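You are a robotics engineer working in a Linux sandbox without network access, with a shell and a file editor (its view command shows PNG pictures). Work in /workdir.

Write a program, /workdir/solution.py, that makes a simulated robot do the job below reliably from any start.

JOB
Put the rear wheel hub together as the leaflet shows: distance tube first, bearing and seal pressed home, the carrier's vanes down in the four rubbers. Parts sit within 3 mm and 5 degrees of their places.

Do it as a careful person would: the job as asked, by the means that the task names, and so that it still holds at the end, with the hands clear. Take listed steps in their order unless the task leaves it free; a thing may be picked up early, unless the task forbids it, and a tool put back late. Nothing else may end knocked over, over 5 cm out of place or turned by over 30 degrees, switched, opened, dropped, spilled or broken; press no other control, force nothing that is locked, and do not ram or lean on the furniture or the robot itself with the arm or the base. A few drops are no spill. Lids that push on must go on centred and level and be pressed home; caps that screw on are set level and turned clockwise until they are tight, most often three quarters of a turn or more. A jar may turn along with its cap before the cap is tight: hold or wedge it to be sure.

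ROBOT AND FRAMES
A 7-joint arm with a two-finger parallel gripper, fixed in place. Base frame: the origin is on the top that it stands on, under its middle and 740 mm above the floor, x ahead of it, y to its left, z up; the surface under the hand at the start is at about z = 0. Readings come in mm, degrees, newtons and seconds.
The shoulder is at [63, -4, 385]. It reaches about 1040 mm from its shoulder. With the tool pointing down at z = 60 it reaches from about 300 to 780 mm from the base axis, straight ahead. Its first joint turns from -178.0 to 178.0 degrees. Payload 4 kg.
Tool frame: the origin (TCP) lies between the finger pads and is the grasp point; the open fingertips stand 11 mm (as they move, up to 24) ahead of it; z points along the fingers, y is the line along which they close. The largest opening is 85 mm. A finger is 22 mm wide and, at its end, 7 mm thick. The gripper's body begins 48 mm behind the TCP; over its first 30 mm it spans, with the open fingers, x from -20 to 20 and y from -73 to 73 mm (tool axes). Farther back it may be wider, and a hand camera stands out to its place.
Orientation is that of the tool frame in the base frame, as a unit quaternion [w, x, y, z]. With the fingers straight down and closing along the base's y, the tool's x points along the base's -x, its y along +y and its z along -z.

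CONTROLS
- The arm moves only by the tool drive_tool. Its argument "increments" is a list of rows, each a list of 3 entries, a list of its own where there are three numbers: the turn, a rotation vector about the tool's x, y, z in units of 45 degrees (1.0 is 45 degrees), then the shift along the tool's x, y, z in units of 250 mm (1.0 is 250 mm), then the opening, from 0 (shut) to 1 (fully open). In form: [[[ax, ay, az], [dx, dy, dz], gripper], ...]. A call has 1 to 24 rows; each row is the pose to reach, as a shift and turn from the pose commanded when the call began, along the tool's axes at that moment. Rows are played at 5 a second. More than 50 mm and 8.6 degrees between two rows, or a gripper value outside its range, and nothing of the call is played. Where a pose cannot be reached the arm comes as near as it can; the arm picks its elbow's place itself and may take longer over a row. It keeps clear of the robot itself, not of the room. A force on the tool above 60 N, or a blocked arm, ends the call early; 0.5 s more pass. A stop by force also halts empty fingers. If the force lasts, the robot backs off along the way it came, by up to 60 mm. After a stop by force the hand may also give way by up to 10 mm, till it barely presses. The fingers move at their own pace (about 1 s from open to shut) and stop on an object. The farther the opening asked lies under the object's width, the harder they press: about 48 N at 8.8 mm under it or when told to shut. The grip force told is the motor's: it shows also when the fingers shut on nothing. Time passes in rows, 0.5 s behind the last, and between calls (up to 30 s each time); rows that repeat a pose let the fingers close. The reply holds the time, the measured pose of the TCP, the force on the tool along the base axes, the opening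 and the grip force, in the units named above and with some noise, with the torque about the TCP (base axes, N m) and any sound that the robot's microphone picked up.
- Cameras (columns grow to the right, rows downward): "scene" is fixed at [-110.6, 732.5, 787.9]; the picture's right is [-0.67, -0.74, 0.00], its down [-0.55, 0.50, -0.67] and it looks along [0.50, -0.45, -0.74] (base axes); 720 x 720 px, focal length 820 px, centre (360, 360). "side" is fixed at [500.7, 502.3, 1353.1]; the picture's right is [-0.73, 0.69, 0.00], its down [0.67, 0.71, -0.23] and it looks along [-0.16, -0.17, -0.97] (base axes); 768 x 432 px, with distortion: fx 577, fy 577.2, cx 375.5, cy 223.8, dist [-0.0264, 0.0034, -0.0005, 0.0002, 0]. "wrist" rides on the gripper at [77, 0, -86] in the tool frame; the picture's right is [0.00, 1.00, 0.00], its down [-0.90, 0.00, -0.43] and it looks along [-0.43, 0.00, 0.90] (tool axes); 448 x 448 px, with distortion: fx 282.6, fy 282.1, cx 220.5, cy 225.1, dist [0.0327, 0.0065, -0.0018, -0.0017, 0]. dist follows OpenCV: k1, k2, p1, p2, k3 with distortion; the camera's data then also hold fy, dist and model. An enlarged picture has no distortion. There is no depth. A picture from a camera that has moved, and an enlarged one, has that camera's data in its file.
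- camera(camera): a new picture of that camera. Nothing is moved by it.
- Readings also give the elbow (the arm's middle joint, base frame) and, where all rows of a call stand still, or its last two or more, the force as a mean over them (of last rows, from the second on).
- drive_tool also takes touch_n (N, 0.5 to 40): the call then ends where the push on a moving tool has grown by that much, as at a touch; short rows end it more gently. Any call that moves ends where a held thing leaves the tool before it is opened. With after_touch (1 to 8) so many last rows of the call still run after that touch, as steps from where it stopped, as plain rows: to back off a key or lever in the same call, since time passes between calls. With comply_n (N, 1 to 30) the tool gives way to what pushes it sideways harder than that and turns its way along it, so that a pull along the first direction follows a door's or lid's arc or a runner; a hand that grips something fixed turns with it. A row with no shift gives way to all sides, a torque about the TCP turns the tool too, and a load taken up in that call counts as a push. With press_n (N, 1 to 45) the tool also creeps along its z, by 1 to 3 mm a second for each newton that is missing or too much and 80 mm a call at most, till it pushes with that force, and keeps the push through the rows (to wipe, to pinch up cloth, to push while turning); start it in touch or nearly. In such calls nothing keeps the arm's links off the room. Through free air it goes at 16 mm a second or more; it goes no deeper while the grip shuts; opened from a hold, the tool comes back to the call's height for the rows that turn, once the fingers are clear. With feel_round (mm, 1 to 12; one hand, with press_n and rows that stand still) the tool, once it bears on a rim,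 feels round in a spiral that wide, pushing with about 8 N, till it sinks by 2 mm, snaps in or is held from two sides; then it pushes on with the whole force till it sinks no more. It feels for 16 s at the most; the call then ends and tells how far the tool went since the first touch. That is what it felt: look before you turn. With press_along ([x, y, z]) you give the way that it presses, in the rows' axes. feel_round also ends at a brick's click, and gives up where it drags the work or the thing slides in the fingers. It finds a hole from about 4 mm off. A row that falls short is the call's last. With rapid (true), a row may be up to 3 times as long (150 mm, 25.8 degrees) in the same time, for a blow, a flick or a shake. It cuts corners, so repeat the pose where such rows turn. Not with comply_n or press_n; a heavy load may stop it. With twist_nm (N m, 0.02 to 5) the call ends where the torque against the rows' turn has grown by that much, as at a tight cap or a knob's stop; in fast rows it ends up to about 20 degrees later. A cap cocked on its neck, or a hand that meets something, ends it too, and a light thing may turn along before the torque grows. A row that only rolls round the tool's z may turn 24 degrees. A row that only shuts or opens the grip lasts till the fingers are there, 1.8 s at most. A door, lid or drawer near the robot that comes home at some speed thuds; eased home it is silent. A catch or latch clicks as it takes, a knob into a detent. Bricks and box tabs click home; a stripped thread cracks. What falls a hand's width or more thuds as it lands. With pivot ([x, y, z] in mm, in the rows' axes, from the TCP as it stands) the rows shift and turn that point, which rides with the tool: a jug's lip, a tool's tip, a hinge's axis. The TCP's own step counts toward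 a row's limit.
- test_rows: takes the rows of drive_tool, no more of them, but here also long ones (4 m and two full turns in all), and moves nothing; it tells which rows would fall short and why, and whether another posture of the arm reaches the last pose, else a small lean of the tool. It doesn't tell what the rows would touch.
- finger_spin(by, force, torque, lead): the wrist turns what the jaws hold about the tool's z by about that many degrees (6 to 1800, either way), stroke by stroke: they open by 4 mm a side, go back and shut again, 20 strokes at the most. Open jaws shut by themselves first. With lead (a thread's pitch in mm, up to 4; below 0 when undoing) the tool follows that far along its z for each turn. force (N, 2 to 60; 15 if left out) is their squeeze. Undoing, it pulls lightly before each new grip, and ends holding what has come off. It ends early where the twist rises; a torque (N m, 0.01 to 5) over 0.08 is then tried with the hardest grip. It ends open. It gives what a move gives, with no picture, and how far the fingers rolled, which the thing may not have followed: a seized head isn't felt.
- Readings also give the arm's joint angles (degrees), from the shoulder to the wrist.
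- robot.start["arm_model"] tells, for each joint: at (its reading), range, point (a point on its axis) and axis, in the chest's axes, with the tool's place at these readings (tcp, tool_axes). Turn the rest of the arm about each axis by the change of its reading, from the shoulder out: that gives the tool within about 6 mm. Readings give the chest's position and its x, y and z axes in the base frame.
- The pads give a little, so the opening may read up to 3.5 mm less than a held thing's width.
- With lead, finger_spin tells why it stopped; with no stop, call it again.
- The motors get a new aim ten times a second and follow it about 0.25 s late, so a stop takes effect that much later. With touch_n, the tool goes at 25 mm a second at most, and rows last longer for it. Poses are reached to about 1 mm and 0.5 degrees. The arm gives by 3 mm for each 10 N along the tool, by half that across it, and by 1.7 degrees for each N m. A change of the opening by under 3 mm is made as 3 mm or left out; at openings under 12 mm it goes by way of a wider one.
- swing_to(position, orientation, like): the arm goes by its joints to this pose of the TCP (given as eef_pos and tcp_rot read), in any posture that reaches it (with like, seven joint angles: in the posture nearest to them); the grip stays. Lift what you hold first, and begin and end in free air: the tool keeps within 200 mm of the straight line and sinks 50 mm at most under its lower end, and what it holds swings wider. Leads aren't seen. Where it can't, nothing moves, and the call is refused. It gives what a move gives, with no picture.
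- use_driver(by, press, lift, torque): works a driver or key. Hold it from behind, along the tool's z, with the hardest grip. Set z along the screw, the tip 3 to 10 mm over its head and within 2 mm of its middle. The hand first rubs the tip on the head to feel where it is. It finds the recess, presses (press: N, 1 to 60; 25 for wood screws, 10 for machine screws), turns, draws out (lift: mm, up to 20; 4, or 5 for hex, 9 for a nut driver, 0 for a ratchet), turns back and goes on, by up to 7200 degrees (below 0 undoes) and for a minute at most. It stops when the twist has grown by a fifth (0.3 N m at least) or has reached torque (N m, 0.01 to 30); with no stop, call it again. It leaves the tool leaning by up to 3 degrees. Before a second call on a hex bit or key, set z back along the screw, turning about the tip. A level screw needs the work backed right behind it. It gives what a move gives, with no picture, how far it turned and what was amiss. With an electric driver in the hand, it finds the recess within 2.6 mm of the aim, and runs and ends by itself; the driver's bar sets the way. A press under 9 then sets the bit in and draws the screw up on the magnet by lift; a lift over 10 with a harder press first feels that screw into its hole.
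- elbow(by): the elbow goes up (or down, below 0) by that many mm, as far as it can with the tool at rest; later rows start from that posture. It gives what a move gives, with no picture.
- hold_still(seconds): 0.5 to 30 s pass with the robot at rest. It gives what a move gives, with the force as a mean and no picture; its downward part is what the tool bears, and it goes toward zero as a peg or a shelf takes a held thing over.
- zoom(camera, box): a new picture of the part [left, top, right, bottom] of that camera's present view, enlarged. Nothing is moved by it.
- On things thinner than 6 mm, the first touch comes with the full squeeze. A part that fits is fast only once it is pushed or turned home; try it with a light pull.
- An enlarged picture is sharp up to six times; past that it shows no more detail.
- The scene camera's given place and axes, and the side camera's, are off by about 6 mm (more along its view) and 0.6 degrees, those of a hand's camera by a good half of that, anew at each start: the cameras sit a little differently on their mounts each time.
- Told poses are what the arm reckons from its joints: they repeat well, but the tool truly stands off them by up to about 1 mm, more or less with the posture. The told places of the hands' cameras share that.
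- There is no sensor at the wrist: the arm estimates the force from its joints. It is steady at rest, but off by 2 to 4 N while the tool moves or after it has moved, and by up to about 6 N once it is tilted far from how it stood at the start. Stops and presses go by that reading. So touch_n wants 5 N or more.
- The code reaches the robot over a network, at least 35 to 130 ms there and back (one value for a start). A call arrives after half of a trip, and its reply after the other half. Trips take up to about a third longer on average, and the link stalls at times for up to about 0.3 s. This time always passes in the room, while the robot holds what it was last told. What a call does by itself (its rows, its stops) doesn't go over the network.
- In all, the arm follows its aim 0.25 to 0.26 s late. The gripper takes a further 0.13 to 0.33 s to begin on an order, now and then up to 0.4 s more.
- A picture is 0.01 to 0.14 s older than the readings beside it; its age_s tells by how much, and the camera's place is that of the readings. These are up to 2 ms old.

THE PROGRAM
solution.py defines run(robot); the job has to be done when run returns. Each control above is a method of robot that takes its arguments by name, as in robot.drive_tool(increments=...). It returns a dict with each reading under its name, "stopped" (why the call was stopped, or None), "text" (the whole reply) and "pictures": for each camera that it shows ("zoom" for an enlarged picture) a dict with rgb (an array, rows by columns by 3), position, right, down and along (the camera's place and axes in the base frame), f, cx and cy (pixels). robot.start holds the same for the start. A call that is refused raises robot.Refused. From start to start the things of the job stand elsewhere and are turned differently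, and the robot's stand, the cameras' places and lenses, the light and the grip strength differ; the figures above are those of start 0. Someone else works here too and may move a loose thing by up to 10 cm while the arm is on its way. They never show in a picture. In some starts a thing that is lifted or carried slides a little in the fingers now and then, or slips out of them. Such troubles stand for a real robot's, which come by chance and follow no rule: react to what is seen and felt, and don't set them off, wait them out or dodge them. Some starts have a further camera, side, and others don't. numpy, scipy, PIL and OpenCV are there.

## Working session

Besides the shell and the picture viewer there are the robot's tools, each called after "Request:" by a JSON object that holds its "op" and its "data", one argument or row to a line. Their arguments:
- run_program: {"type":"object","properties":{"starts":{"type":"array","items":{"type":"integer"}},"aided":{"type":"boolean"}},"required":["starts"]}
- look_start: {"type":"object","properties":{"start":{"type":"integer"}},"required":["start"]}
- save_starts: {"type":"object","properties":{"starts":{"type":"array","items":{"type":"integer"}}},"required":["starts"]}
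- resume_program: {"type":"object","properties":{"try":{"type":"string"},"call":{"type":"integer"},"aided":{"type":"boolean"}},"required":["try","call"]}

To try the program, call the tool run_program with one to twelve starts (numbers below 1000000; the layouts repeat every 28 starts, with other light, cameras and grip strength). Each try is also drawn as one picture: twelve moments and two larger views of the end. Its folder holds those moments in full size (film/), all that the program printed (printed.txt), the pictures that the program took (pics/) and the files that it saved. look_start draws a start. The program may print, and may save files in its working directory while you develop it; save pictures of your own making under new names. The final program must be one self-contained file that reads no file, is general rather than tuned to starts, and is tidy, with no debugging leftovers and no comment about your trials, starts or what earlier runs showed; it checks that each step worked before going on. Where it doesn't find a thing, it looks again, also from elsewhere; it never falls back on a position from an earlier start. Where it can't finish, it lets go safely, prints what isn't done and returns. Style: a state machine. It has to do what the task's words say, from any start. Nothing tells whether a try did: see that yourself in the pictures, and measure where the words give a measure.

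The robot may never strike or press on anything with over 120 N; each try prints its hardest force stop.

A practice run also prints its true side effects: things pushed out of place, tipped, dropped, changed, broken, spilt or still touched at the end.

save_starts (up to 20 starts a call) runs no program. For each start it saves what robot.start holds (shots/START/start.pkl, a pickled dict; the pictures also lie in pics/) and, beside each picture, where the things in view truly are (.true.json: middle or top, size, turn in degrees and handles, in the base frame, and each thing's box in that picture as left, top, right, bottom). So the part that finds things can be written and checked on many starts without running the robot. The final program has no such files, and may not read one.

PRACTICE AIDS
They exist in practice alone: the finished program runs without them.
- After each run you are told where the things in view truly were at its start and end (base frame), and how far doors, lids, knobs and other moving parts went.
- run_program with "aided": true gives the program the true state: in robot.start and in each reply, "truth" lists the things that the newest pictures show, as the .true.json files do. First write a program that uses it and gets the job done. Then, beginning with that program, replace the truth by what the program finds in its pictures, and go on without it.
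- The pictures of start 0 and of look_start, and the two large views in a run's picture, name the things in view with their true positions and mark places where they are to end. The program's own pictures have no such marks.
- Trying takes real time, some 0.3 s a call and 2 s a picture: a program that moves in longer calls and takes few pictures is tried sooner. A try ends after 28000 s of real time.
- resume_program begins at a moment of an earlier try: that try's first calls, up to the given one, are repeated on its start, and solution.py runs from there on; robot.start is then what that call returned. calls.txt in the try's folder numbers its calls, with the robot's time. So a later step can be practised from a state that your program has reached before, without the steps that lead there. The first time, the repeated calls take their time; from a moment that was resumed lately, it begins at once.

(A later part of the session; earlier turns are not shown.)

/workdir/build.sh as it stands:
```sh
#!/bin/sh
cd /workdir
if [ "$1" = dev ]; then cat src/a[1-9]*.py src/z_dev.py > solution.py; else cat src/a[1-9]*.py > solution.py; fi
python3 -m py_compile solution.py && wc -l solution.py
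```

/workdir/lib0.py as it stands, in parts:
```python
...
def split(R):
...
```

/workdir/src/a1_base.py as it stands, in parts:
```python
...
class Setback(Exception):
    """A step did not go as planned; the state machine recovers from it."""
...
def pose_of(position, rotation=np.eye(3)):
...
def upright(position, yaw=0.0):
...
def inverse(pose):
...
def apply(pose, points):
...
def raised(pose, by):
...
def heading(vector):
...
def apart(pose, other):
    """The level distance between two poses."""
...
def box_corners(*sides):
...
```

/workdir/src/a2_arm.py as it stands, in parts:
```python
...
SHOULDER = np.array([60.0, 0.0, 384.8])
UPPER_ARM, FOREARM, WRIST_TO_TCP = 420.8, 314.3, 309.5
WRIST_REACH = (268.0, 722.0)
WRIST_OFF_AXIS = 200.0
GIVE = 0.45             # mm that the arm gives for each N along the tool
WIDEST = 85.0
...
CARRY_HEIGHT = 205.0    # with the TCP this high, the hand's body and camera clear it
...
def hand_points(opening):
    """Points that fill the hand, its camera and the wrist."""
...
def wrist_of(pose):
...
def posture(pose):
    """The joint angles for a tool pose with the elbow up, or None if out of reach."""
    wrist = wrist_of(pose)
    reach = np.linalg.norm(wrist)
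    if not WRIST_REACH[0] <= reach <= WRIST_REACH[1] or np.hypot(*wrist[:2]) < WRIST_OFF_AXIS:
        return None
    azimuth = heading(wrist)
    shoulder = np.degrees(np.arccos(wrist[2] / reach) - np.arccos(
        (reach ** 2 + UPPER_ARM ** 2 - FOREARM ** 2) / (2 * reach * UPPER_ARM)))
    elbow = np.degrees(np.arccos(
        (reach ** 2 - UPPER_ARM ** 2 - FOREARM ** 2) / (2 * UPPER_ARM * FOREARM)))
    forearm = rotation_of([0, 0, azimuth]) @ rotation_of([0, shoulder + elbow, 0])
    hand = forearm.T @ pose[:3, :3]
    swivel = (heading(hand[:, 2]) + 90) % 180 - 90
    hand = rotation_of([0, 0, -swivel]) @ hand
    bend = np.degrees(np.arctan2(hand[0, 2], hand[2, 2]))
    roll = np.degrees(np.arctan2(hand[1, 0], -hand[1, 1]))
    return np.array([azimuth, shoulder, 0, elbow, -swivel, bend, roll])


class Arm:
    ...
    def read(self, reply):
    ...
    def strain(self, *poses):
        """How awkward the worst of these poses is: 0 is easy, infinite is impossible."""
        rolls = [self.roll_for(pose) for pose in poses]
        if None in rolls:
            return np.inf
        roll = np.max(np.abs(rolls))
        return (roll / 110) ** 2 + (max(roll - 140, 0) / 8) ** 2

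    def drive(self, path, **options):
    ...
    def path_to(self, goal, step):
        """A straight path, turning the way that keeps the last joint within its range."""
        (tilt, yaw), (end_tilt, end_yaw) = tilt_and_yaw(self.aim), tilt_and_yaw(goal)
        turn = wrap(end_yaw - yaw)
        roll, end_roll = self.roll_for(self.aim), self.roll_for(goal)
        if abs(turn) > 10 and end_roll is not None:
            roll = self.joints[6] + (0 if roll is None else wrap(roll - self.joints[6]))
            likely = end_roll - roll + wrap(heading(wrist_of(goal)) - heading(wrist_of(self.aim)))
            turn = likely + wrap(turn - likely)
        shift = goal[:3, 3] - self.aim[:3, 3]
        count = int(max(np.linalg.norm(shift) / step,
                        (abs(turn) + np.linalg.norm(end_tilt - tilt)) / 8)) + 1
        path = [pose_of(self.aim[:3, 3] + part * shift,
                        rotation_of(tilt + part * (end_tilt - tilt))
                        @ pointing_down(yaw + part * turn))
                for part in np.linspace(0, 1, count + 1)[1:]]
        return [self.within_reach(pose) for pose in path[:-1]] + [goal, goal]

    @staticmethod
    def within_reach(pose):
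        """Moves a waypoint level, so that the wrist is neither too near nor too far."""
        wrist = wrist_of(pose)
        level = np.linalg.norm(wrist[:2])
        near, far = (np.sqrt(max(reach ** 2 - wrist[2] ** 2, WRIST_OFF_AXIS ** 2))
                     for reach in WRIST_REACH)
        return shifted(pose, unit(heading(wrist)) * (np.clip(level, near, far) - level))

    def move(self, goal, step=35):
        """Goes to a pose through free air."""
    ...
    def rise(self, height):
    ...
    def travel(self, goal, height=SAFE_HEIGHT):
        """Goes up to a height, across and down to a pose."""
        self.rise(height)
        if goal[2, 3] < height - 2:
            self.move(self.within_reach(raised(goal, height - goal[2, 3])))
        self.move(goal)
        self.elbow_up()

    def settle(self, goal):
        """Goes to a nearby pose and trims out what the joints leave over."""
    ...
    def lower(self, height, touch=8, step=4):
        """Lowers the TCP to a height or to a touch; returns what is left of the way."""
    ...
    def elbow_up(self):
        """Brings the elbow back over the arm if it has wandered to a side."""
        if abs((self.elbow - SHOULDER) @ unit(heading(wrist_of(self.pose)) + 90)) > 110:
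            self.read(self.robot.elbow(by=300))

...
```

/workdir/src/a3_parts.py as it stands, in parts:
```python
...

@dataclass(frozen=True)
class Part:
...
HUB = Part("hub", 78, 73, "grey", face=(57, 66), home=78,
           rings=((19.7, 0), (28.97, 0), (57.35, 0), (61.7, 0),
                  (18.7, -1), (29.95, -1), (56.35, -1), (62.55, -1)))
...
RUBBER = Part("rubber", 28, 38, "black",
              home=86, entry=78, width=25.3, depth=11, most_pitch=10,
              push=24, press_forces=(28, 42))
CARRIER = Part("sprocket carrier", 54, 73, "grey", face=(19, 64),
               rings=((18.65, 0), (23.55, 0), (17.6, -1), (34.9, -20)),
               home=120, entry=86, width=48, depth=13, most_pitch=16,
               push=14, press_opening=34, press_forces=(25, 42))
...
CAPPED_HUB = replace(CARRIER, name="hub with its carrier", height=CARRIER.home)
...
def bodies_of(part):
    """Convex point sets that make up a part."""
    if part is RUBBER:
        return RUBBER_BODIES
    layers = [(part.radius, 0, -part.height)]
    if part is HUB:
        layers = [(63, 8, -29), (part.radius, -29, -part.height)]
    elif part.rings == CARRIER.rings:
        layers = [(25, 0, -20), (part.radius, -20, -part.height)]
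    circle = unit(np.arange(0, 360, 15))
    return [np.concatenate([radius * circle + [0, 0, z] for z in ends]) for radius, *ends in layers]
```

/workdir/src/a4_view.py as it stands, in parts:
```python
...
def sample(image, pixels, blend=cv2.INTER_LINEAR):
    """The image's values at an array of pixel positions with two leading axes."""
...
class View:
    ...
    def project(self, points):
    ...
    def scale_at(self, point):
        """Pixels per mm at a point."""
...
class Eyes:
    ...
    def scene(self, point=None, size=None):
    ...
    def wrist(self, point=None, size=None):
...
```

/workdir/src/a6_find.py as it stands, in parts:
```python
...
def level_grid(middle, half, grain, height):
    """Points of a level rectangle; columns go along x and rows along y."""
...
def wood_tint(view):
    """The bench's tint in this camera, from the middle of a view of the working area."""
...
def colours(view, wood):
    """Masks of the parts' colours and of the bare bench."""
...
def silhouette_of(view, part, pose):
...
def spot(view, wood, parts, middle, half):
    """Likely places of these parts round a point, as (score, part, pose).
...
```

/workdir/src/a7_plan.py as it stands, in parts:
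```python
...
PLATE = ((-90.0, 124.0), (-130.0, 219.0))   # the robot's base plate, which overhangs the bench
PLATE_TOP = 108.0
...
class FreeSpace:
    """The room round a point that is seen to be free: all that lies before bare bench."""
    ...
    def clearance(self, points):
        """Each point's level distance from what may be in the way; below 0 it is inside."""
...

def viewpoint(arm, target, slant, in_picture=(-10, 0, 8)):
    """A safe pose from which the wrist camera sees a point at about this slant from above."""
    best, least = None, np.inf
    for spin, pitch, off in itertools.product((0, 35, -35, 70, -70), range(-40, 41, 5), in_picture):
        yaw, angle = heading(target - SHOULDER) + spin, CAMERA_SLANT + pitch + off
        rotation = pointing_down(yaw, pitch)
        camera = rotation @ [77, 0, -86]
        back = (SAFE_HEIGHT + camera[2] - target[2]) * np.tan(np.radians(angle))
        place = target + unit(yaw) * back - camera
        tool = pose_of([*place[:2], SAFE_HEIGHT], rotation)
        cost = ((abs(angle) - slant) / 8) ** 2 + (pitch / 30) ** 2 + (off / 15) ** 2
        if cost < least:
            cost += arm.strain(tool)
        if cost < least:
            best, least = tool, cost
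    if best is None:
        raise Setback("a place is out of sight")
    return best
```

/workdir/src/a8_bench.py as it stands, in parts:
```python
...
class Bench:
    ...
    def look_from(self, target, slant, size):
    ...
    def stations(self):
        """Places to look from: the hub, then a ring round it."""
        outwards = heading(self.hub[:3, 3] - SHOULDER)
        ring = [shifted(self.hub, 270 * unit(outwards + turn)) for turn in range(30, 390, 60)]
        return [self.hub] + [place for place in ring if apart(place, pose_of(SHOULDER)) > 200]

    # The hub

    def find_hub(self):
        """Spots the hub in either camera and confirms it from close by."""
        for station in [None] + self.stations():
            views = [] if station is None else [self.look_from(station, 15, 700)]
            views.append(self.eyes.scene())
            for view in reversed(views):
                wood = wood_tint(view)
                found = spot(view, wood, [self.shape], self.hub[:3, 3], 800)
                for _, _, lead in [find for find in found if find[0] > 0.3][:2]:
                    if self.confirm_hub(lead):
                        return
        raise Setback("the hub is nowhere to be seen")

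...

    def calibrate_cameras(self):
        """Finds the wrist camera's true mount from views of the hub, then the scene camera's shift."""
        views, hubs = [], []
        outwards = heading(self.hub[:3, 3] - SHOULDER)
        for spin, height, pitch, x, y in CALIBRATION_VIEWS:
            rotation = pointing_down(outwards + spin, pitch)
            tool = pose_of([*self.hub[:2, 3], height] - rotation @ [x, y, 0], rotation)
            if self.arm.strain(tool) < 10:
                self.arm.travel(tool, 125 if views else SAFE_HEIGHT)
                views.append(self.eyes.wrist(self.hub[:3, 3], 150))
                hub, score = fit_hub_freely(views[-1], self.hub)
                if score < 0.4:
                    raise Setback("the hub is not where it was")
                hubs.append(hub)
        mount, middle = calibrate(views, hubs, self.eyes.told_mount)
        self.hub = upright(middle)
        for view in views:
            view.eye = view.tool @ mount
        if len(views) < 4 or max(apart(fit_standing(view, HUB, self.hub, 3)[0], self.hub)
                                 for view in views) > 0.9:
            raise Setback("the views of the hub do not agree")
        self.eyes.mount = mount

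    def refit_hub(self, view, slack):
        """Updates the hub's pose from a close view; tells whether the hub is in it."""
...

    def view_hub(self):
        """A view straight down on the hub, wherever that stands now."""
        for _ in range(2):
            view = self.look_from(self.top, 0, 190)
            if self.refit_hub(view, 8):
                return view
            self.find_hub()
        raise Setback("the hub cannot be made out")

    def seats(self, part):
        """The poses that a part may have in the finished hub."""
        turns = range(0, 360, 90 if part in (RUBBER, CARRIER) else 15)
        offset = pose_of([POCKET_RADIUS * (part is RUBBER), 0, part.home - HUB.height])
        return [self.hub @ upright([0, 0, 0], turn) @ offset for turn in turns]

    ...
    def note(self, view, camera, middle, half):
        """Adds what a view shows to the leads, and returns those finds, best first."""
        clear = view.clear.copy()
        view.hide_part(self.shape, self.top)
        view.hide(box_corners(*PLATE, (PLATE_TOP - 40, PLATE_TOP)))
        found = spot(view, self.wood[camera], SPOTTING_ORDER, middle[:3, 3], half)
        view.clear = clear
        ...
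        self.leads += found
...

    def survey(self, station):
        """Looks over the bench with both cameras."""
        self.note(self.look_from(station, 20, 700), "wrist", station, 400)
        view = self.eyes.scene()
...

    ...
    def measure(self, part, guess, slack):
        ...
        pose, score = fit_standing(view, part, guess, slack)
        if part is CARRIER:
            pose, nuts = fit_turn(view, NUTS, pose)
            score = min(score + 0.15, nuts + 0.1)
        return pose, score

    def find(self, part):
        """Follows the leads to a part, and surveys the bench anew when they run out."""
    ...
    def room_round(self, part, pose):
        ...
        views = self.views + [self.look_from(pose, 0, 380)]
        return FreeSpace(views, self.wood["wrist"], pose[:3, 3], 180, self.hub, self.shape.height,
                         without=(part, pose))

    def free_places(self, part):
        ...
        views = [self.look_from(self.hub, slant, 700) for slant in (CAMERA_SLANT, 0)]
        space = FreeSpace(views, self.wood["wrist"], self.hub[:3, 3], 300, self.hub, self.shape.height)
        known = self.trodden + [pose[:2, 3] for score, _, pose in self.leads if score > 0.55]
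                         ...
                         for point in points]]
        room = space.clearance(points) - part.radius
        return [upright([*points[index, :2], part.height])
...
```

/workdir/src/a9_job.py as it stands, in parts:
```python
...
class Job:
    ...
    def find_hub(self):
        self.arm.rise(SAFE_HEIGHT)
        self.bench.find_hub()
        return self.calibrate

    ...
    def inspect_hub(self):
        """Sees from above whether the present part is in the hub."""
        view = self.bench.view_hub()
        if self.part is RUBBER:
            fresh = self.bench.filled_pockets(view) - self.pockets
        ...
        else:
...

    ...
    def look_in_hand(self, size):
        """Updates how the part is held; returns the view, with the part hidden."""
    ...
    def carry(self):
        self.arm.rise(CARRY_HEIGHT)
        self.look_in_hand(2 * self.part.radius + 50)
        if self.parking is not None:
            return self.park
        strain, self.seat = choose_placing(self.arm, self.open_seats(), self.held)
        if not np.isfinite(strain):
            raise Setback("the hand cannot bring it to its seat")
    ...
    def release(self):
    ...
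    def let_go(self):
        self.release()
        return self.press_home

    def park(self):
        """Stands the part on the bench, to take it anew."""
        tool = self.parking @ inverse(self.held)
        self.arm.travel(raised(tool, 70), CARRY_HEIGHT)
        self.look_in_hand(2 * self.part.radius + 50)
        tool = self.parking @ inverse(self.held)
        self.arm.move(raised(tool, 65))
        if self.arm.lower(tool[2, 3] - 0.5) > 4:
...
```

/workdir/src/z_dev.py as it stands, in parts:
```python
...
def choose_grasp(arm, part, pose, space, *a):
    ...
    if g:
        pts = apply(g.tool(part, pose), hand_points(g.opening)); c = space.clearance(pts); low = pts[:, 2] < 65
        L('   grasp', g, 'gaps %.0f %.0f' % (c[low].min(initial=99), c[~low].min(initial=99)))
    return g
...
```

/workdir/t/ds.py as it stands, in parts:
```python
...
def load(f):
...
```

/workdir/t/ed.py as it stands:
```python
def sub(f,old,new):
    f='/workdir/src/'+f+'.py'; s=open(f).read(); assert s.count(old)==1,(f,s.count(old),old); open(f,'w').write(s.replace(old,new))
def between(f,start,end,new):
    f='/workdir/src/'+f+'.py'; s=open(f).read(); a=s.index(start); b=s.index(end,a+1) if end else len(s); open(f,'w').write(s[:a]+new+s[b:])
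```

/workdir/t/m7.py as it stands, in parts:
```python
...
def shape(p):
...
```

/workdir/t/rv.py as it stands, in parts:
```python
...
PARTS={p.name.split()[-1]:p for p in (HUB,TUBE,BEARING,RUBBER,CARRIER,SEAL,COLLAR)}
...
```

View /workdir/t/a.png

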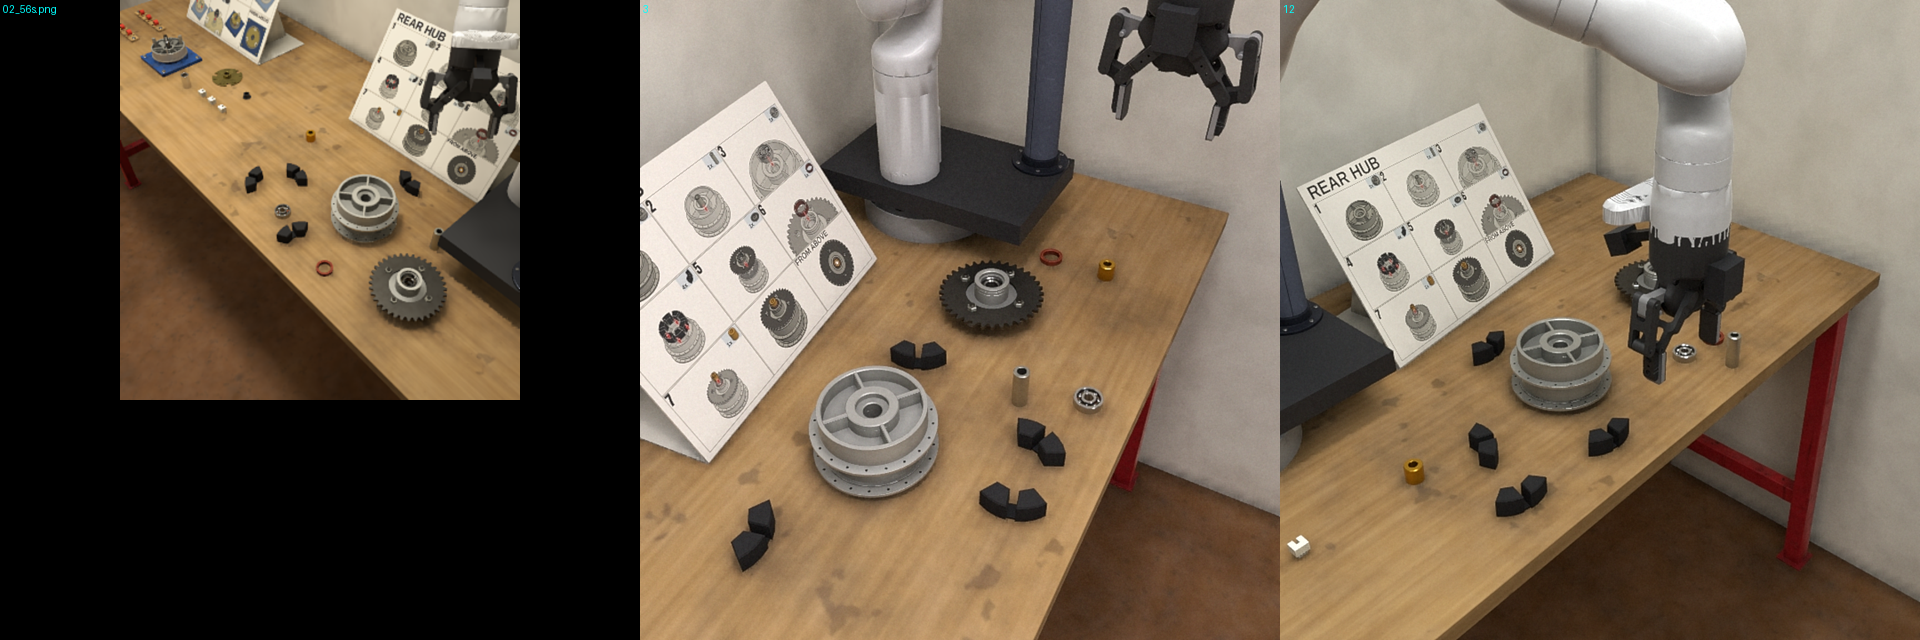

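```bash
cd /workdir && python3 - <<'E'
exec(open('/workdir/t/ed.py').read())
sub('a2_arm','''WRIST_REACH = (268.0, 722.0)
WRIST_OFF_AXIS = 200.0
''','''WRIST_REACH = (272.0, 722.0)
WRIST_OFF_AXIS = 260.0  # any nearer, and the elbow leans back over the base
LEFTMOST = 98.0         # beyond this azimuth the arm meets the pole on its base plate
''')
sub('a2_arm','''    if not WRIST_REACH[0] <= reach <= WRIST_REACH[1] or np.hypot(*wrist[:2]) < WRIST_OFF_AXIS:
        return None
    azimuth = heading(wrist)
''','''    azimuth = heading(wrist)
    if (not WRIST_REACH[0] <= reach <= WRIST_REACH[1] or np.hypot(*wrist[:2]) < WRIST_OFF_AXIS
            or not -LEFTMOST - 30 < azimuth < LEFTMOST):
        return None
''')
sub('a2_arm','''        return (roll / 110) ** 2 + (max(roll - 140, 0) / 8) ** 2
''','''        near = min(np.hypot(*wrist_of(pose)[:2]) for pose in poses)
        return (roll / 110) ** 2 + (max(roll - 140, 0) / 8) ** 2 + (max(325 - near, 0) / 35) ** 2
''')
sub('a2_arm','''        return [self.within_reach(pose) for pose in path[:-1]] + [goal, goal]

    @staticmethod
    def within_reach(pose):''','''        nearest = min(320, *(np.hypot(*wrist_of(pose)[:2]) for pose in (self.aim, goal)))
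        return [self.within_reach(pose, nearest) for pose in path[:-1]] + [goal, goal]

    @staticmethod
    def within_reach(pose, nearest=WRIST_OFF_AXIS):''')
sub('a2_arm','''wrist[2] ** 2, WRIST_OFF_AXIS ** 2))''','''wrist[2] ** 2, nearest ** 2))''')
sub('a2_arm','+ 90)) > 110','+ 90)) > 45')
sub('a2_arm','''        self.rise(height)
        if goal[2, 3] < height - 2:
            self.move(self.within_reach(raised(goal, height - goal[2, 3])))
        self.move(goal)
        self.elbow_up()
''','''        self.rise(height)
        if goal[2, 3] < height - 2:
            self.move(self.within_reach(raised(goal, height - goal[2, 3])))
            self.elbow_up()
        self.move(goal)
        self.elbow_up()
''')
sub('a7_plan','''    for spin, pitch, off in itertools.product((0, 35, -35, 70, -70), range(-40, 41, 5), in_picture):''',
'''    spins = (0, 35, -35, 70, -70) + (100, -100) * (slant == 0)
    for spin, pitch, off in itertools.product(spins, range(-40, 41, 5), (-10, 0, 8)):''')
sub('a7_plan',', in_picture=(-10, 0, 8)','')
between('a8_bench','    def view_hub','    def seats','''    def view_hub(self, shapes):
        """A view straight down on the hub, wherever it stands and whichever shape it has now."""
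        for _ in range(2):
            view = self.look_from(self.top, 0, 190)
            for self.shape in shapes:
                if self.refit_hub(view, 8):
                    return view
            self.find_hub(shapes)
        raise Setback("the hub cannot be made out")

''')
between('a8_bench','    def find_hub','    def calibrate_cameras','''    def find_hub(self, shapes):
        """Spots the hub in either camera and confirms it from close by."""
        for station in [None] + self.stations():
            views = [] if station is None else [self.look_from(station, 15, 700)]
            for view in [self.eyes.scene()] + views:
                found = spot(view, wood_tint(view), shapes, self.hub[:3, 3], 800)
                for _, self.shape, lead in [find for find in found if find[0] > 0.3][:2]:
                    if self.confirm_hub(lead):
                        return
        raise Setback("the hub is nowhere to be seen")

    def confirm_hub(self, lead):
        view = self.look_from(lead, 20, 420)
        wood = wood_tint(view)
        for score, _, top in spot(view, wood, [self.shape], lead[:3, 3], 140)[:1]:
            if score > 0.3:
                self.hub = pose_of([*top[:2, 3], HUB.height], self.hub[:3, :3])
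                self.wood.setdefault("wrist", wood)
                return True
        return False

''')
sub('a8_bench','''        return [self.hub] + [place for place in ring if apart(place, pose_of(SHOULDER)) > 200]''',
'''        return [self.hub] + [place for place in ring if apart(place, pose_of(SHOULDER)) > 200
                             and abs(heading(place[:3, 3] - SHOULDER)) < LEFTMOST]''')
sub('a8_bench','self.look_from(station, 20, 700)','self.look_from(station, 15, 700)')
sub('a9_job','self.bench.find_hub()','self.bench.find_hub([HUB])')
sub('a9_job','''        view = self.bench.view_hub()
        if self.part is RUBBER:''','''        shapes = ([HUB, CAPPED_HUB] if self.part is CARRIER
                  else [HUB] if CARRIER in self.todo else [CAPPED_HUB])
        view = self.bench.view_hub(shapes)
        if self.part is CARRIER:
            inside = self.bench.shape is CAPPED_HUB
        elif self.part is RUBBER:''')
sub('a9_job','''        if part is CARRIER:
            self.bench.shape = CAPPED_HUB
''','')
E
./build.sh dev
cat > t/x.py <<'E'
exec(open('/workdir/t/rv.py').read())
import json
class A(Arm):
    def __init__(s): s.joints=np.zeros(7)
arm=A()
for s in range(14):
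    T={}
    for f in glob.glob(f'/workdir/shots/{s}/pics/*.true.json'):
        for t in json.load(open(f))['things']: T[(t['name'],tuple(t['centre']))]=t
    H=[t for t in T.values() if 'hub' in t['name']][0]; hub=upright([*H['centre'][:2],78],H['yaw']); out=[]
    for t in T.values():
        k=t['name'].split()[-1]
        if k not in PARTS or k=='hub': continue
        part=PARTS[k]; pose=upright([*t['centre'][:2],part.height],t['yaw'])
        sp=FreeSpace.__new__(FreeSpace); sp.points=level_grid(pose[:3,3],180,3,0); x,y=sp.points[...,0],sp.points[...,1]
        pl=(x>PLATE[0][0])&(x<PLATE[0][1])&(y>PLATE[1][0])&(y<PLATE[1][1]); G=[]
        for z in range(0,290,10):
            tk=pl&(z<108)|(np.hypot(x-hub[0,3],y-hub[1,3])<73)&(z<83)
            i,o=(cv2.distanceTransform(q.astype(np.uint8),cv2.DIST_L2,3) for q in (tk,~tk)); G.append(np.minimum(o-i,100)*3)
        sp.gaps=np.array(G)
        g=choose_grasp(arm,part,pose,sp,lambda *a:0)
        for sl in (0,25):
            try: viewpoint(arm,pose[:3,3],sl)
            except Setback: out.append('NOVIEW')
        if g is None: out.append((k,t['centre'][:2],None)); continue
        tool=g.tool(part,pose); c=sp.clearance(apply(tool,hand_points(g.opening))).min()
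        if abs(g.pitch)>part.most_pitch or c<10: out.append('%s %s p%d gap%d near%d'%(k,t['centre'][:2],g.pitch,c,np.hypot(*wrist_of(tool)[:2])))
    print(s,out)
E
python3 t/x.py
```

```text
1551 solution.py
0 ['tube [144.0, 176.0] p22 gap5 near273']
1 ['rubber [410.0, -149.0] p0 gap8 near379', 'rubber [134.0, -192.0] p22 gap37 near301']
2 ['seal [802.0, 257.0] p-16 gap300 near697']
3 ['seal [44.0, 239.0] p42 gap8 near456']
4 []
5 ['seal [795.0, -399.0] p-22 gap300 near716']
6 ['rubber [310.0, 48.0] p22 gap61 near304']
7 ['rubber [376.0, 211.0] p5 gap-8 near408', 'rubber [585.0, 70.0] p5 gap-5 near550']
8 []
9 ['rubber [468.0, -135.0] p0 gap2 near430', 'bearing [759.0, -372.0] p-16 gap300 near705']
10 ['rubber [205.0, -193.0] p22 gap65 near296', 'rubber [194.0, -37.0] p28 gap57 near294']
11 ['rubber [225.0, 15.0] p28 gap26 near303', 'seal [778.0, 315.0] p-16 gap300 near696']
12 ['rubber [114.0, 387.0] p0 gap2 near391']
13 []
```

```bash
cd /workdir && python3 - <<'E'
exec(open('/workdir/t/ed.py').read())
between('a7_plan','PLATE = ','@dataclass(frozen=True)','''PLATE = ((-90.0, 124.0), (-130.0, 219.0), (65.0, 108.0))    # the robot's base plate
POLE, POLE_RADIUS = np.array([-45.0, 170.0]), 25.0          # which stands on it
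CAMERA_SLANT = 25.5     # between the wrist camera's view and the fingers


class FreeSpace:
    """The room round a point that is seen to be free: all that lies before bare bench."""

    GRAIN, LAYER, LAYERS = 3.0, 10.0, 28

    def __init__(self, views, wood, middle, half, hub_shape, hub_top, without=None):
        self.points = level_grid(middle, half, self.GRAIN, 0)
        self.hub_bodies = [apply(hub_top, body) for body in bodies_of(hub_shape)]
        masks = [colours(view, wood)["wood"] for view in views]
        if without:
            for view, mask in zip(views, masks):
                size = int(7 * view.scale_at(without[1][:3, 3])) | 1
                mask[cv2.dilate(silhouette_of(view, *without), np.ones((size, size))) > 0] = 1
        free = self.solid_gaps(self.points) < 6
        gaps = []
        for z in self.LAYER * np.arange(self.LAYERS):
            for view, mask in zip(views, masks):
                free |= sample(mask, view.project(self.points + [0, 0, z])) > 0.5
            taken = cv2.morphologyEx((~free).astype(np.uint8), cv2.MORPH_OPEN, np.ones((2, 2)))
            inside, outside = (cv2.distanceTransform(side, cv2.DIST_L2, 3)
                               for side in (taken, 1 - taken))
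            gaps.append(np.minimum(outside - inside, 100) * self.GRAIN)
        self.gaps = np.array(gaps + [np.full(free.shape, 100 * self.GRAIN)])

    def solid_gaps(self, points):
        """Each point's distance from the things of known shape: the plate, its pole and the hub."""
        low, high = np.array(PLATE).T
        gaps = [np.maximum((low - points)[..., :2].max(axis=-1), (points - high).max(axis=-1)),
                np.linalg.norm(points[..., :2] - POLE, axis=-1) - POLE_RADIUS]
        for body in self.hub_bodies:
            level = np.linalg.norm(points[..., :2] - body[:, :2].mean(axis=0), axis=-1)
            gaps.append(np.maximum(level - np.ptp(body[:, 0]) / 2, points[..., 2] - body[:, 2].max()))
        return np.min(gaps, axis=0)

    def seen_gaps(self, points):
        """Each point's level distance from whatever else may be there; below 0 it is inside."""
        cells = np.round((points - self.points[0, 0]) / [self.GRAIN, self.GRAIN, self.LAYER]
                         - [0, 0, 0.5]).astype(int)
        column, row, layer = np.moveaxis(cells.clip(0, np.array(self.gaps.shape[::-1]) - 1), -1, 0)
        return self.gaps[layer, row, column]

    def crowding(self, points):
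        """The cost of putting the hand's points there. High up the map errs on the safe side."""
        gaps, low = self.seen_gaps(points), points[:, 2] < 65
        sure_gap = min(gaps[low].min(initial=99), self.solid_gaps(points).min())
        return (max(11 - sure_gap, 0) / 4) ** 2 + max(12 - gaps[~low].min(initial=99), 0) / 7


''')
sub('a3_parts','(part.radius, -29, -part.height)]','(part.radius, -27, -part.height)]')
sub('a8_bench','box_corners(*PLATE, (PLATE_TOP - 40, PLATE_TOP))','box_corners(*PLATE)')
sub('a8_bench','180, self.hub, self.shape.height,\n                         without','180, self.shape, self.top,\n                         without')
sub('a8_bench','300, self.hub, self.shape.height)','300, self.shape, self.top)')
sub('a8_bench','room = space.clearance(points) - part.radius','room = np.minimum(space.seen_gaps(points), space.solid_gaps(points) - 20) - part.radius')
sub('a9_job','''        self.look_in_hand(2 * self.part.radius + 50)
        if self.parking is not None:
            return self.park
''','''        if self.parking is not None:
            return self.park
        self.look_in_hand(2 * self.part.radius + 50)
''')
between('a9_job','        tool = self.parking @ inverse(self.held)\n        self.arm.travel','        self.release()\n        self.bench.leads','''        tool = self.parking @ inverse(self.held)
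        self.arm.travel(raised(tool, 65), CARRY_HEIGHT)
        if self.arm.lower(tool[2, 3] - 0.5) > 8:
            raise Setback("something is in the way on the bench")
''')
sub('z_dev',"c = space.clearance(pts)","c = space.seen_gaps(pts)")
sub('z_dev',"'gaps %.0f %.0f' % (c[low].min(initial=99), c[~low].min(initial=99))","'gaps %.0f %.0f solid %.0f' % (c[low].min(initial=99), c[~low].min(initial=99), space.solid_gaps(pts).min())")
E
./build.sh dev
cat > t/chk.py <<'E'
"""check the end state printed by run_program from runs/*/printed or the log's last truth"""
E
ls runs/018_start0 | grep -v "^f[0-9]"; cat runs/018_start0/printed.txt | tail -3
```

```text
1555 solution.py
calls.txt
film
film.png
log.txt
pics
printed.txt
solution.py
views.pkl
Setback with the sprocket carrier: the hub cannot be made out.
Not done: sprocket carrier, dust seal, collar.
clock 576 calls 513 pics 169 real 457
```

Request:
{"op": "run_program", "data": {
  "starts": [0,2,3,10],
  "aided": true
}}

```text
start 0: the program ran to its end; ended at 591 s after 436 calls; force stops 0; side effects: none; picture: runs/019_start0/film.png
truly, at the start (base frame, mm): rear wheel hub middle [299.0, 231.0, 39.0], turned -96.0 degrees; long distance tube middle [144.0, 176.0, 28.0], turned 48.0 degrees; sprocket carrier middle [112.0, 306.0, 27.0], turned 6.0 degrees; gold axle collar middle [577.0, 142.0, 13.0], turned -50.0 degrees; black damper rubber middle [367.0, 379.0, 14.0], turned -15.0 degrees; black damper rubber middle [294.0, 82.0, 14.0], turned 77.0 degrees; black damper rubber middle [492.0, 261.0, 14.0], turned -90.0 degrees; black damper rubber middle [549.0, 347.0, 14.0], turned 28.0 degrees; wheel bearing middle [432.0, 354.0, 6.0], turned 5.0 degrees; brown dust seal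 middle [259.0, 386.0, 5.0], turned -133.0 degrees
truly, at the end (base frame, mm): rear wheel hub middle [299.0, 231.0, 39.0], turned -96.0 degrees; long distance tube middle [299.0, 230.0, 42.0], turned 86.0 degrees; sprocket carrier middle [299.0, 231.0, 93.0], turned -7.0 degrees; gold axle collar middle [299.0, 231.0, 123.0], turned -27.0 degrees; black damper rubber middle [339.0, 227.0, 72.0], turned -6.0 degrees; black damper rubber middle [259.0, 236.0, 72.0], turned 173.0 degrees; black damper rubber middle [294.0, 191.0, 72.0], turned -96.0 degrees; black damper rubber middle [304.0, 271.0, 72.0], turned 83.0 degrees; wheel bearing middle [299.0, 231.0, 76.0], turned 31.0 degrees; brown dust seal middle [299.0, 231.0, 120.0], turned -149.0 degrees; leaflet middle [360.0, -87.0, 133.0], turned -180.0 degrees
The distance tube is in its place.
The bearing is in its place.
The rubber is in its place.
  at 254 s call 192 in align
Setback with the rubber: it does not come to rest over its seat.
The rubber is in its place.
The rubber is in its place.
The rubber is in its place.
The sprocket carrier is in its place.
The dust seal is in its place.
The collar is in its place.
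The hub is put together.
clock 591 calls 436 pics 97 real 531

start 2: the program ran to its end; ended at 555 s after 411 calls; force stops 0; side effects: none; picture: runs/019_start2/film.png
truly, at the start (base frame, mm): rear wheel hub middle [443.0, 166.0, 39.0], turned 165.0 degrees; long distance tube middle [728.0, 206.0, 28.0], turned 126.0 degrees; sprocket carrier middle [627.0, 332.0, 27.0], turned -170.0 degrees; gold axle collar middle [529.0, -44.0, 13.0], turned 54.0 degrees; black damper rubber middle [383.0, -52.0, 14.0], turned -2.0 degrees; black damper rubber middle [296.0, -172.0, 14.0], turned -144.0 degrees; black damper rubber middle [467.0, -86.0, 14.0], turned -42.0 degrees; black damper rubber middle [291.0, 61.0, 14.0], turned 135.0 degrees; wheel bearing middle [618.0, 84.0, 6.0], turned 108.0 degrees; brown dust seal middle [802.0, 257.0, 5.0], turned 47.0 degrees; leaflet middle [242.0, 348.0, 133.0], turned 53.0 degrees
truly, at the end (base frame, mm): rear wheel hub middle [448.0, 165.0, 39.0], turned 164.0 degrees; long distance tube middle [447.0, 165.0, 42.0], turned 138.0 degrees; sprocket carrier middle [448.0, 165.0, 93.0], turned 164.0 degrees; gold axle collar middle [449.0, 165.0, 123.0], turned 84.0 degrees; black damper rubber middle [460.0, 204.0, 72.0], turned 74.0 degrees; black damper rubber middle [437.0, 126.0, 72.0], turned -106.0 degrees; black damper rubber middle [487.0, 154.0, 72.0], turned -16.0 degrees; black damper rubber middle [410.0, 176.0, 72.0], turned 164.0 degrees; wheel bearing middle [448.0, 165.0, 76.0], turned 123.0 degrees; brown dust seal middle [877.0, 281.0, 5.0], turned 48.0 degrees; leaflet middle [242.0, 348.0, 133.0], turned 53.0 degrees
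The distance tube is in its place.
The bearing is in its place.
The rubber is in its place.
The rubber is in its place.
The rubber is in its place.
The rubber is in its place.
The sprocket carrier is in its place.
  at 468 s call 349 in approach
Setback with the dust seal: it is no longer where it was.
The dust seal is in its place.
The collar is in its place.
The hub is put together.
clock 555 calls 411 pics 93 real 504

start 3: the program ran to its end; ended at 613 s after 461 calls; force stops 0; side effects: none; picture: runs/019_start3/film.png
truly, at the start (base frame, mm): rear wheel hub middle [482.0, 200.0, 39.0], turned -172.0 degrees; long distance tube middle [335.0, 317.0, 28.0], turned 41.0 degrees; sprocket carrier middle [191.0, 208.0, 27.0], turned -9.0 degrees; gold axle collar middle [45.0, 328.0, 13.0], turned 167.0 degrees; black damper rubber middle [645.0, 155.0, 14.0], turned 104.0 degrees; black damper rubber middle [394.0, 370.0, 14.0], turned 162.0 degrees; black damper rubber middle [335.0, 172.0, 14.0], turned 24.0 degrees; black damper rubber middle [484.0, 376.0, 14.0], turned 16.0 degrees; wheel bearing middle [298.0, 395.0, 6.0], turned -95.0 degrees; brown dust seal middle [44.0, 239.0, 5.0], turned -171.0 degrees
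truly, at the end (base frame, mm): rear wheel hub middle [483.0, 200.0, 39.0], turned -172.0 degrees; long distance tube middle [483.0, 200.0, 42.0], turned 15.0 degrees; sprocket carrier middle [483.0, 200.0, 93.0], turned 8.0 degrees; gold axle collar middle [483.0, 200.0, 123.0], turned 98.0 degrees; black damper rubber middle [477.0, 240.0, 72.0], turned 98.0 degrees; black damper rubber middle [443.0, 195.0, 72.0], turned -172.0 degrees; black damper rubber middle [489.0, 160.0, 72.0], turned -81.0 degrees; black damper rubber middle [523.0, 206.0, 72.0], turned 9.0 degrees; wheel bearing middle [483.0, 200.0, 76.0], turned -134.0 degrees; brown dust seal middle [483.0, 200.0, 120.0], turned 117.0 degrees; leaflet middle [392.0, -73.0, 133.0], turned -175.0 degrees
The distance tube is in its place.
  at 133 s call 108 in insert
Setback with the bearing: it does not go into its seat.
The bearing is in its place.
The rubber is in its place.
The rubber is in its place.
The rubber is in its place.
The rubber is in its place.
The sprocket carrier is in its place.
The dust seal is in its place.
The collar is in its place.
The hub is put together.
clock 613 calls 461 pics 100 real 548

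start 10: the program ran to its end; ended at 732 s after 519 calls; force stops 0; side effects: none; picture: runs/019_start10/film.png
truly, at the start (base frame, mm): rear wheel hub middle [427.0, -270.0, 39.0], turned 175.0 degrees; long distance tube middle [328.0, -425.0, 28.0], turned -81.0 degrees; sprocket carrier middle [667.0, -178.0, 27.0], turned -67.0 degrees; gold axle collar middle [608.0, -381.0, 13.0], turned 89.0 degrees; black damper rubber middle [266.0, -350.0, 14.0], turned -165.0 degrees; black damper rubber middle [265.0, -270.0, 14.0], turned -95.0 degrees; black damper rubber middle [205.0, -193.0, 14.0], turned -66.0 degrees; black damper rubber middle [194.0, -37.0, 14.0], turned 83.0 degrees; wheel bearing middle [671.0, -355.0, 6.0], turned -54.0 degrees; brown dust seal middle [429.0, -398.0, 5.0], turned 17.0 degrees; white guide shoe middle [-30.0, -246.0, 9.0], turned 90.0 degrees
truly, at the end (base frame, mm): rear wheel hub middle [427.0, -270.0, 39.0], turned 175.0 degrees; long distance tube middle [426.0, -270.0, 42.0], turned -54.0 degrees; sprocket carrier middle [427.0, -270.0, 93.0], turned -95.0 degrees; gold axle collar middle [427.0, -270.0, 123.0], turned 85.0 degrees; black damper rubber middle [387.0, -267.0, 72.0], turned 176.0 degrees; black damper rubber middle [424.0, -310.0, 72.0], turned -95.0 degrees; black damper rubber middle [431.0, -230.0, 72.0], turned 86.0 degrees; black damper rubber middle [467.0, -274.0, 72.0], turned -5.0 degrees; wheel bearing middle [427.0, -270.0, 76.0], turned -58.0 degrees; brown dust seal middle [427.0, -270.0, 120.0], turned 60.0 degrees; leaflet middle [469.0, 67.0, 133.0], turned 5.0 degrees
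The distance tube is in its place.
The bearing is in its place.
The rubber is in its place.
  at 248 s call 188 in align
Setback with the rubber: it does not come to rest over its seat.
The rubber is in its place.
The rubber is in its place.
The rubber is in its place.
The sprocket carrier is in its place.
The dust seal is in its place.
The collar is in its place.
The hub is put together.
clock 732 calls 519 pics 110 real 621
```

```bash
cd /workdir; F="grep -v note\|travel\|turn.[-0-9]"; sed -n '/SETBACK it is no longer/,/TICK_OFF/p' runs/019_start2/log.txt | $F | cut -c1-170; echo; grep -B16 "not come to rest" runs/019_start0/log.txt | $F | cut -c1-170; echo;  grep -B16 "not come to rest" runs/019_start10/log.txt | $F | cut -c1-170; echo; grep -B22 -A22 "does not go" runs/019_start3/log.txt | $F | cut -c1-170
```

```text
 468.3 !! SETBACK it is no longer where it was
 468.3 RECOVER dust seal call 349
 469.6    grip (46,) w 45.5 f 0 
 471.2    grip (51.5,) w 51.5 f 0 
 474.6 INSPECT_HUB dust seal call 352
 477.9    fit_standing hub with its carrier [441.9 166.  120. ] y-14.6 l0.0 moved [-0.3 -0.1  0. ] s0.82 err [ -1.1  -0.  -33. ] yaw 166.0 tilt 0 f067
 477.9    fit_standing dust seal [441.2 166.1 124.3] y-14.6 l0.0 moved [-0.7  0.2  0. ] s0.73 err [-435.8 -114.9  114.8] yaw 48.0 tilt 0 f068
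 477.9 PRESS_HOME dust seal call 354
 483.5    settle res [ 0.6 -0.4  0.1] [ 0.1 -0.1  0.1]
 486.0    lower left 0.5 push 0.8 at [441.5 165.8 147.1] off [-0.4 -0.2] 
 488.6    press (30,) z 143.3 push 29.4  
 491.1    press (45,) z 143.0 push 45.2  
 495.6    press (54,) z 133.4 push 30.9  
 496.6    ~ drive_tool heard  stop stopped in row 3: the held thing left the tool; the commanded pose is now the measured one w 20.8 [441.3, 165.8, 152.4]
 497.6 INSPECT_HUB dust seal call 366
 502.0    fit_standing hub with its carrier [447.6 164.3 120. ] y-14.6 l0.0 moved [ 5.7 -1.7  0. ] s0.77 err [ -0.4  -0.7 -33. ] yaw 164.0 tilt 0 f069
 502.0    fit_standing dust seal [448.8 164.3 124.3] y-14.6 l0.0 moved [ 1.2 -0.   0. ] s0.76 err [-428.2 -116.7  114.8] yaw 48.0 tilt 0 f070
 502.0 TICK_OFF dust seal call 369

 249.7    settle res [0.3 1.  0.6] [ 0.1  0.1 -0.3]
 249.7    fit_held rubber [293.6 188.5 121.4] y-96.1 l0.1 moved [ 0. -0. -0.] s0.81 err [-0.4 -0.5  0.4] yaw -96.0 tilt 1 f036
 249.7    fit_standing hub [298.2 230.5  78. ] y-6.3 l0.0 moved [-0.1  1.   0. ] s0.63 err [-0.8 -0.5 -0. ] yaw -96.0 tilt 0 f037
 251.1    settle res [ 0.1 -0.2 -2.4] [-0.4 -0.2  0.1]
 251.1    fit_held rubber [293.5 190.7 124.4] y-96.7 l0.4 moved [ 0.1 -0.1 -0. ] s0.77 err [-0.5 -0.2  0.4] yaw -96.0 tilt 1 f038
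 251.1    fit_standing hub [298.3 230.5  78. ] y-6.5 l0.0 moved [ 0.1 -0.   0. ] s0.65 err [-0.7 -0.5 -0. ] yaw -96.0 tilt 0 f039
 252.6    settle res [ 0.3 -0.1 -2.2] [-0.4 -0.2  0.2]
 252.6    fit_held rubber [293.3 190.8 124.2] y-96.7 l0.4 moved [-0.1  0.1  0. ] s0.79 err [-0.8 -0.1  0.2] yaw -96.0 tilt 1 f040
 252.6    fit_standing hub [298.2 230.5  78. ] y-6.5 l0.0 moved [-0.1  0.   0. ] s0.64 err [-0.8 -0.5 -0. ] yaw -96.0 tilt 0 f041
 254.1    settle res [ 0.3 -0.2 -2.2] [-0.4 -0.2  0.2]
 254.1    fit_held rubber [293.3 190.8 124.2] y-96.6 l0.4 moved [ 0.1 -0.1 -0. ] s0.77 err [-0.8 -0.2  0.2] yaw -96.0 tilt 1 f042
 254.1    fit_standing hub [298.2 230.5  78. ] y-6.5 l0.0 moved [-0. -0.  0.] s0.64 err [-0.8 -0.5 -0. ] yaw -96.0 tilt 0 f043
 254.1 !! SETBACK it does not come to rest over its seat

 243.0    settle res [-0.3  0.3  1.7] [ 0.  -0.2  0.1]
 243.0    fit_held rubber [ 386.5 -266.8  120.3] y174.5 l0.2 moved [ 0.  -0.1 -0. ] s0.76 err [0.4 0.2 0.3] yaw 175.0 tilt 0 f037
 243.0    fit_standing hub [ 426.6 -270.    78. ] y-5.1 l0.0 moved [0.4 0.  0. ] s0.55 err [-0.4  0.   0. ] yaw 175.0 tilt 0 f038
 244.7    settle res [-0.  -0.4  1.6] [ 0.  -0.2  0.2]
 244.7    fit_held rubber [ 386.6 -265.9  120.4] y174.6 l0.2 moved [-0.  0.  0.] s0.75 err [-0.5  0.1  0.4] yaw 175.0 tilt 0 f039
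 244.7    fit_standing hub [ 426.7 -269.9   78. ] y-5.3 l0.0 moved [0.1 0.1 0. ] s0.55 err [-0.3  0.1  0. ] yaw 175.0 tilt 0 f040
 246.3    settle res [ 0.2 -0.3  1.8] [ 0.  -0.2  0.1]
 246.3    fit_held rubber [ 386.4 -265.9  120.2] y174.5 l0.2 moved [-0.1 -0.   0. ] s0.76 err [-0.7  0.1  0.2] yaw 175.0 tilt 0 f041
 246.3    fit_standing hub [ 426.6 -269.9   78. ] y-5.3 l0.0 moved [-0.2 -0.   0. ] s0.55 err [-0.4  0.1  0. ] yaw 175.0 tilt 0 f042
 247.9    settle res [ 0.1 -0.3  1.8] [ 0.  -0.2  0.2]
 247.9    fit_held rubber [ 386.4 -265.9  120.2] y174.6 l0.2 moved [ 0.  0. -0.] s0.78 err [-0.6  0.1  0.2] yaw 175.0 tilt 0 f043
 247.9    fit_standing hub [ 426.6 -269.9   78. ] y-5.3 l0.0 moved [0. 0. 0.] s0.56 err [-0.4  0.1  0. ] yaw 175.0 tilt 0 f044
 247.9 !! SETBACK it does not come to rest over its seat

 102.5    grasp Grasp(yaw=np.float64(60.0), pitch=0, aside=0, opening=49.7, shut=0, width=36.7) gaps 30 26 solid 131
 102.5 APPROACH bearing call 84
 107.6    fit_standing bearing [297.8 395.1  12. ] y0.0 l0.0 moved [-0.  -0.6  0. ] s0.68 err [-0.2  0.1  0. ] yaw -95.0 tilt 0 f019
 109.6    settle res [-0.1  0.4 -0.2] [-0.1 -0.1  0.3]
 113.2    lower left -0.2 push 1.0 at [298.2 395.2  41.8] off [0.4 0.1] 
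 113.2    fit_standing bearing [297.9 395.   12. ] y0.0 l0.0 moved [ 0.1 -0.1  0. ] s0.65 err [-0.1 -0.   0. ] yaw -95.0 tilt 0 f020
 115.2    settle res [-0.  -0.2  0. ] [-0.1 -0.1  0.3]
 116.7    lower left -0.1 push -0.2 at [297.7 395.1  26.9] off [-0.2  0.1] 
 116.7 TAKE bearing call 96
 118.5    grip (0,) w 36.7 f 44 
 119.6 CARRY bearing call 98
 122.2    fit_held bearing [297.4 395.3 190.3] y0.1 l0.1 moved [-0.   0.3  0. ] s0.65 err [0.4 0.4 0.3] yaw -95.0 tilt 0 f021
 122.2 ALIGN bearing call 100
 128.7    settle res [-0.1 -0.2 -0.4] [ 0.3  0.4 -0. ]
 128.7    fit_held bearing [483.3 200.9  98.4] y-36.9 l0.4 moved [0. 0. 0.] s0.55 err [ 0.3 -0.1  0.4] yaw -132.0 tilt 1 f022
 128.7    fit_standing hub [482.9 200.1  78. ] y8.1 l0.0 moved [-0.2 -0.6  0. ] s0.59 err [ 0.9  0.1 -0. ] yaw -172.0 tilt 0 f023
 131.9    settle res [ 0.1  0.4 -0.1] [-0.1  0.1 -0. ]
 131.9 INSERT bearing call 107
 133.4    lower left 2.1 push 4.3 at [482.8 200.2 103. ] off [-0.   0.1] 
 133.4 !! SETBACK it does not go into its seat
 133.4 RECOVER bearing call 108
 134.8    grip (0.0,) w 36.7 f 44 
 134.8 CARRY bearing call 109
 136.7    fit_held bearing [482.7 200.2 190.5] y-36.9 l0.2 moved [-0.  0.  0.] s0.58 err [0.7 0.2 0.5] yaw -132.0 tilt 1 f024
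 136.7 ALIGN bearing call 111
 141.2    settle res [-0.2 -0.1 -0.2] [-0.   0.1 -0. ]
 141.2    fit_held bearing [483.  200.1  98.2] y-36.9 l0.2 moved [-0.1 -0.1 -0. ] s0.51 err [1.  0.1 0.2] yaw -132.0 tilt 1 f025
 141.2    fit_standing hub [483.1 200.   78. ] y8.1 l0.0 moved [ 0.2 -0.1  0. ] s0.59 err [ 1.1 -0.  -0. ] yaw -172.0 tilt 0 f026
 142.6    settle res [ 0.1 -0.1 -0.3] [-0.   0.1 -0. ]
 142.6 INSERT bearing call 117
 144.1    lower left 0.1 push -0.3 at [483.2 200.4 101. ] off [0.1 0.4] 
 144.1 LET_GO bearing call 118
 145.7    grip (44.7,) w 44.9 f 0 
 146.8 PRESS_HOME bearing call 120
 153.0    settle res [ 0.5  0.2 -0. ] [-0.   0.1 -0. ]
 155.6    lower left 2.9 push 1.9 at [482.7 200.5 107.1] off [-0.4  0.5] stopped in row 10: the force o
 158.2    ~ drive_tool heard snap stop None w 24.4 [482.6, 200.7, 105.8]
 158.2    press (30,) z 105.8 push 29.7 snap 
 159.6 INSPECT_HUB bearing call 129
```

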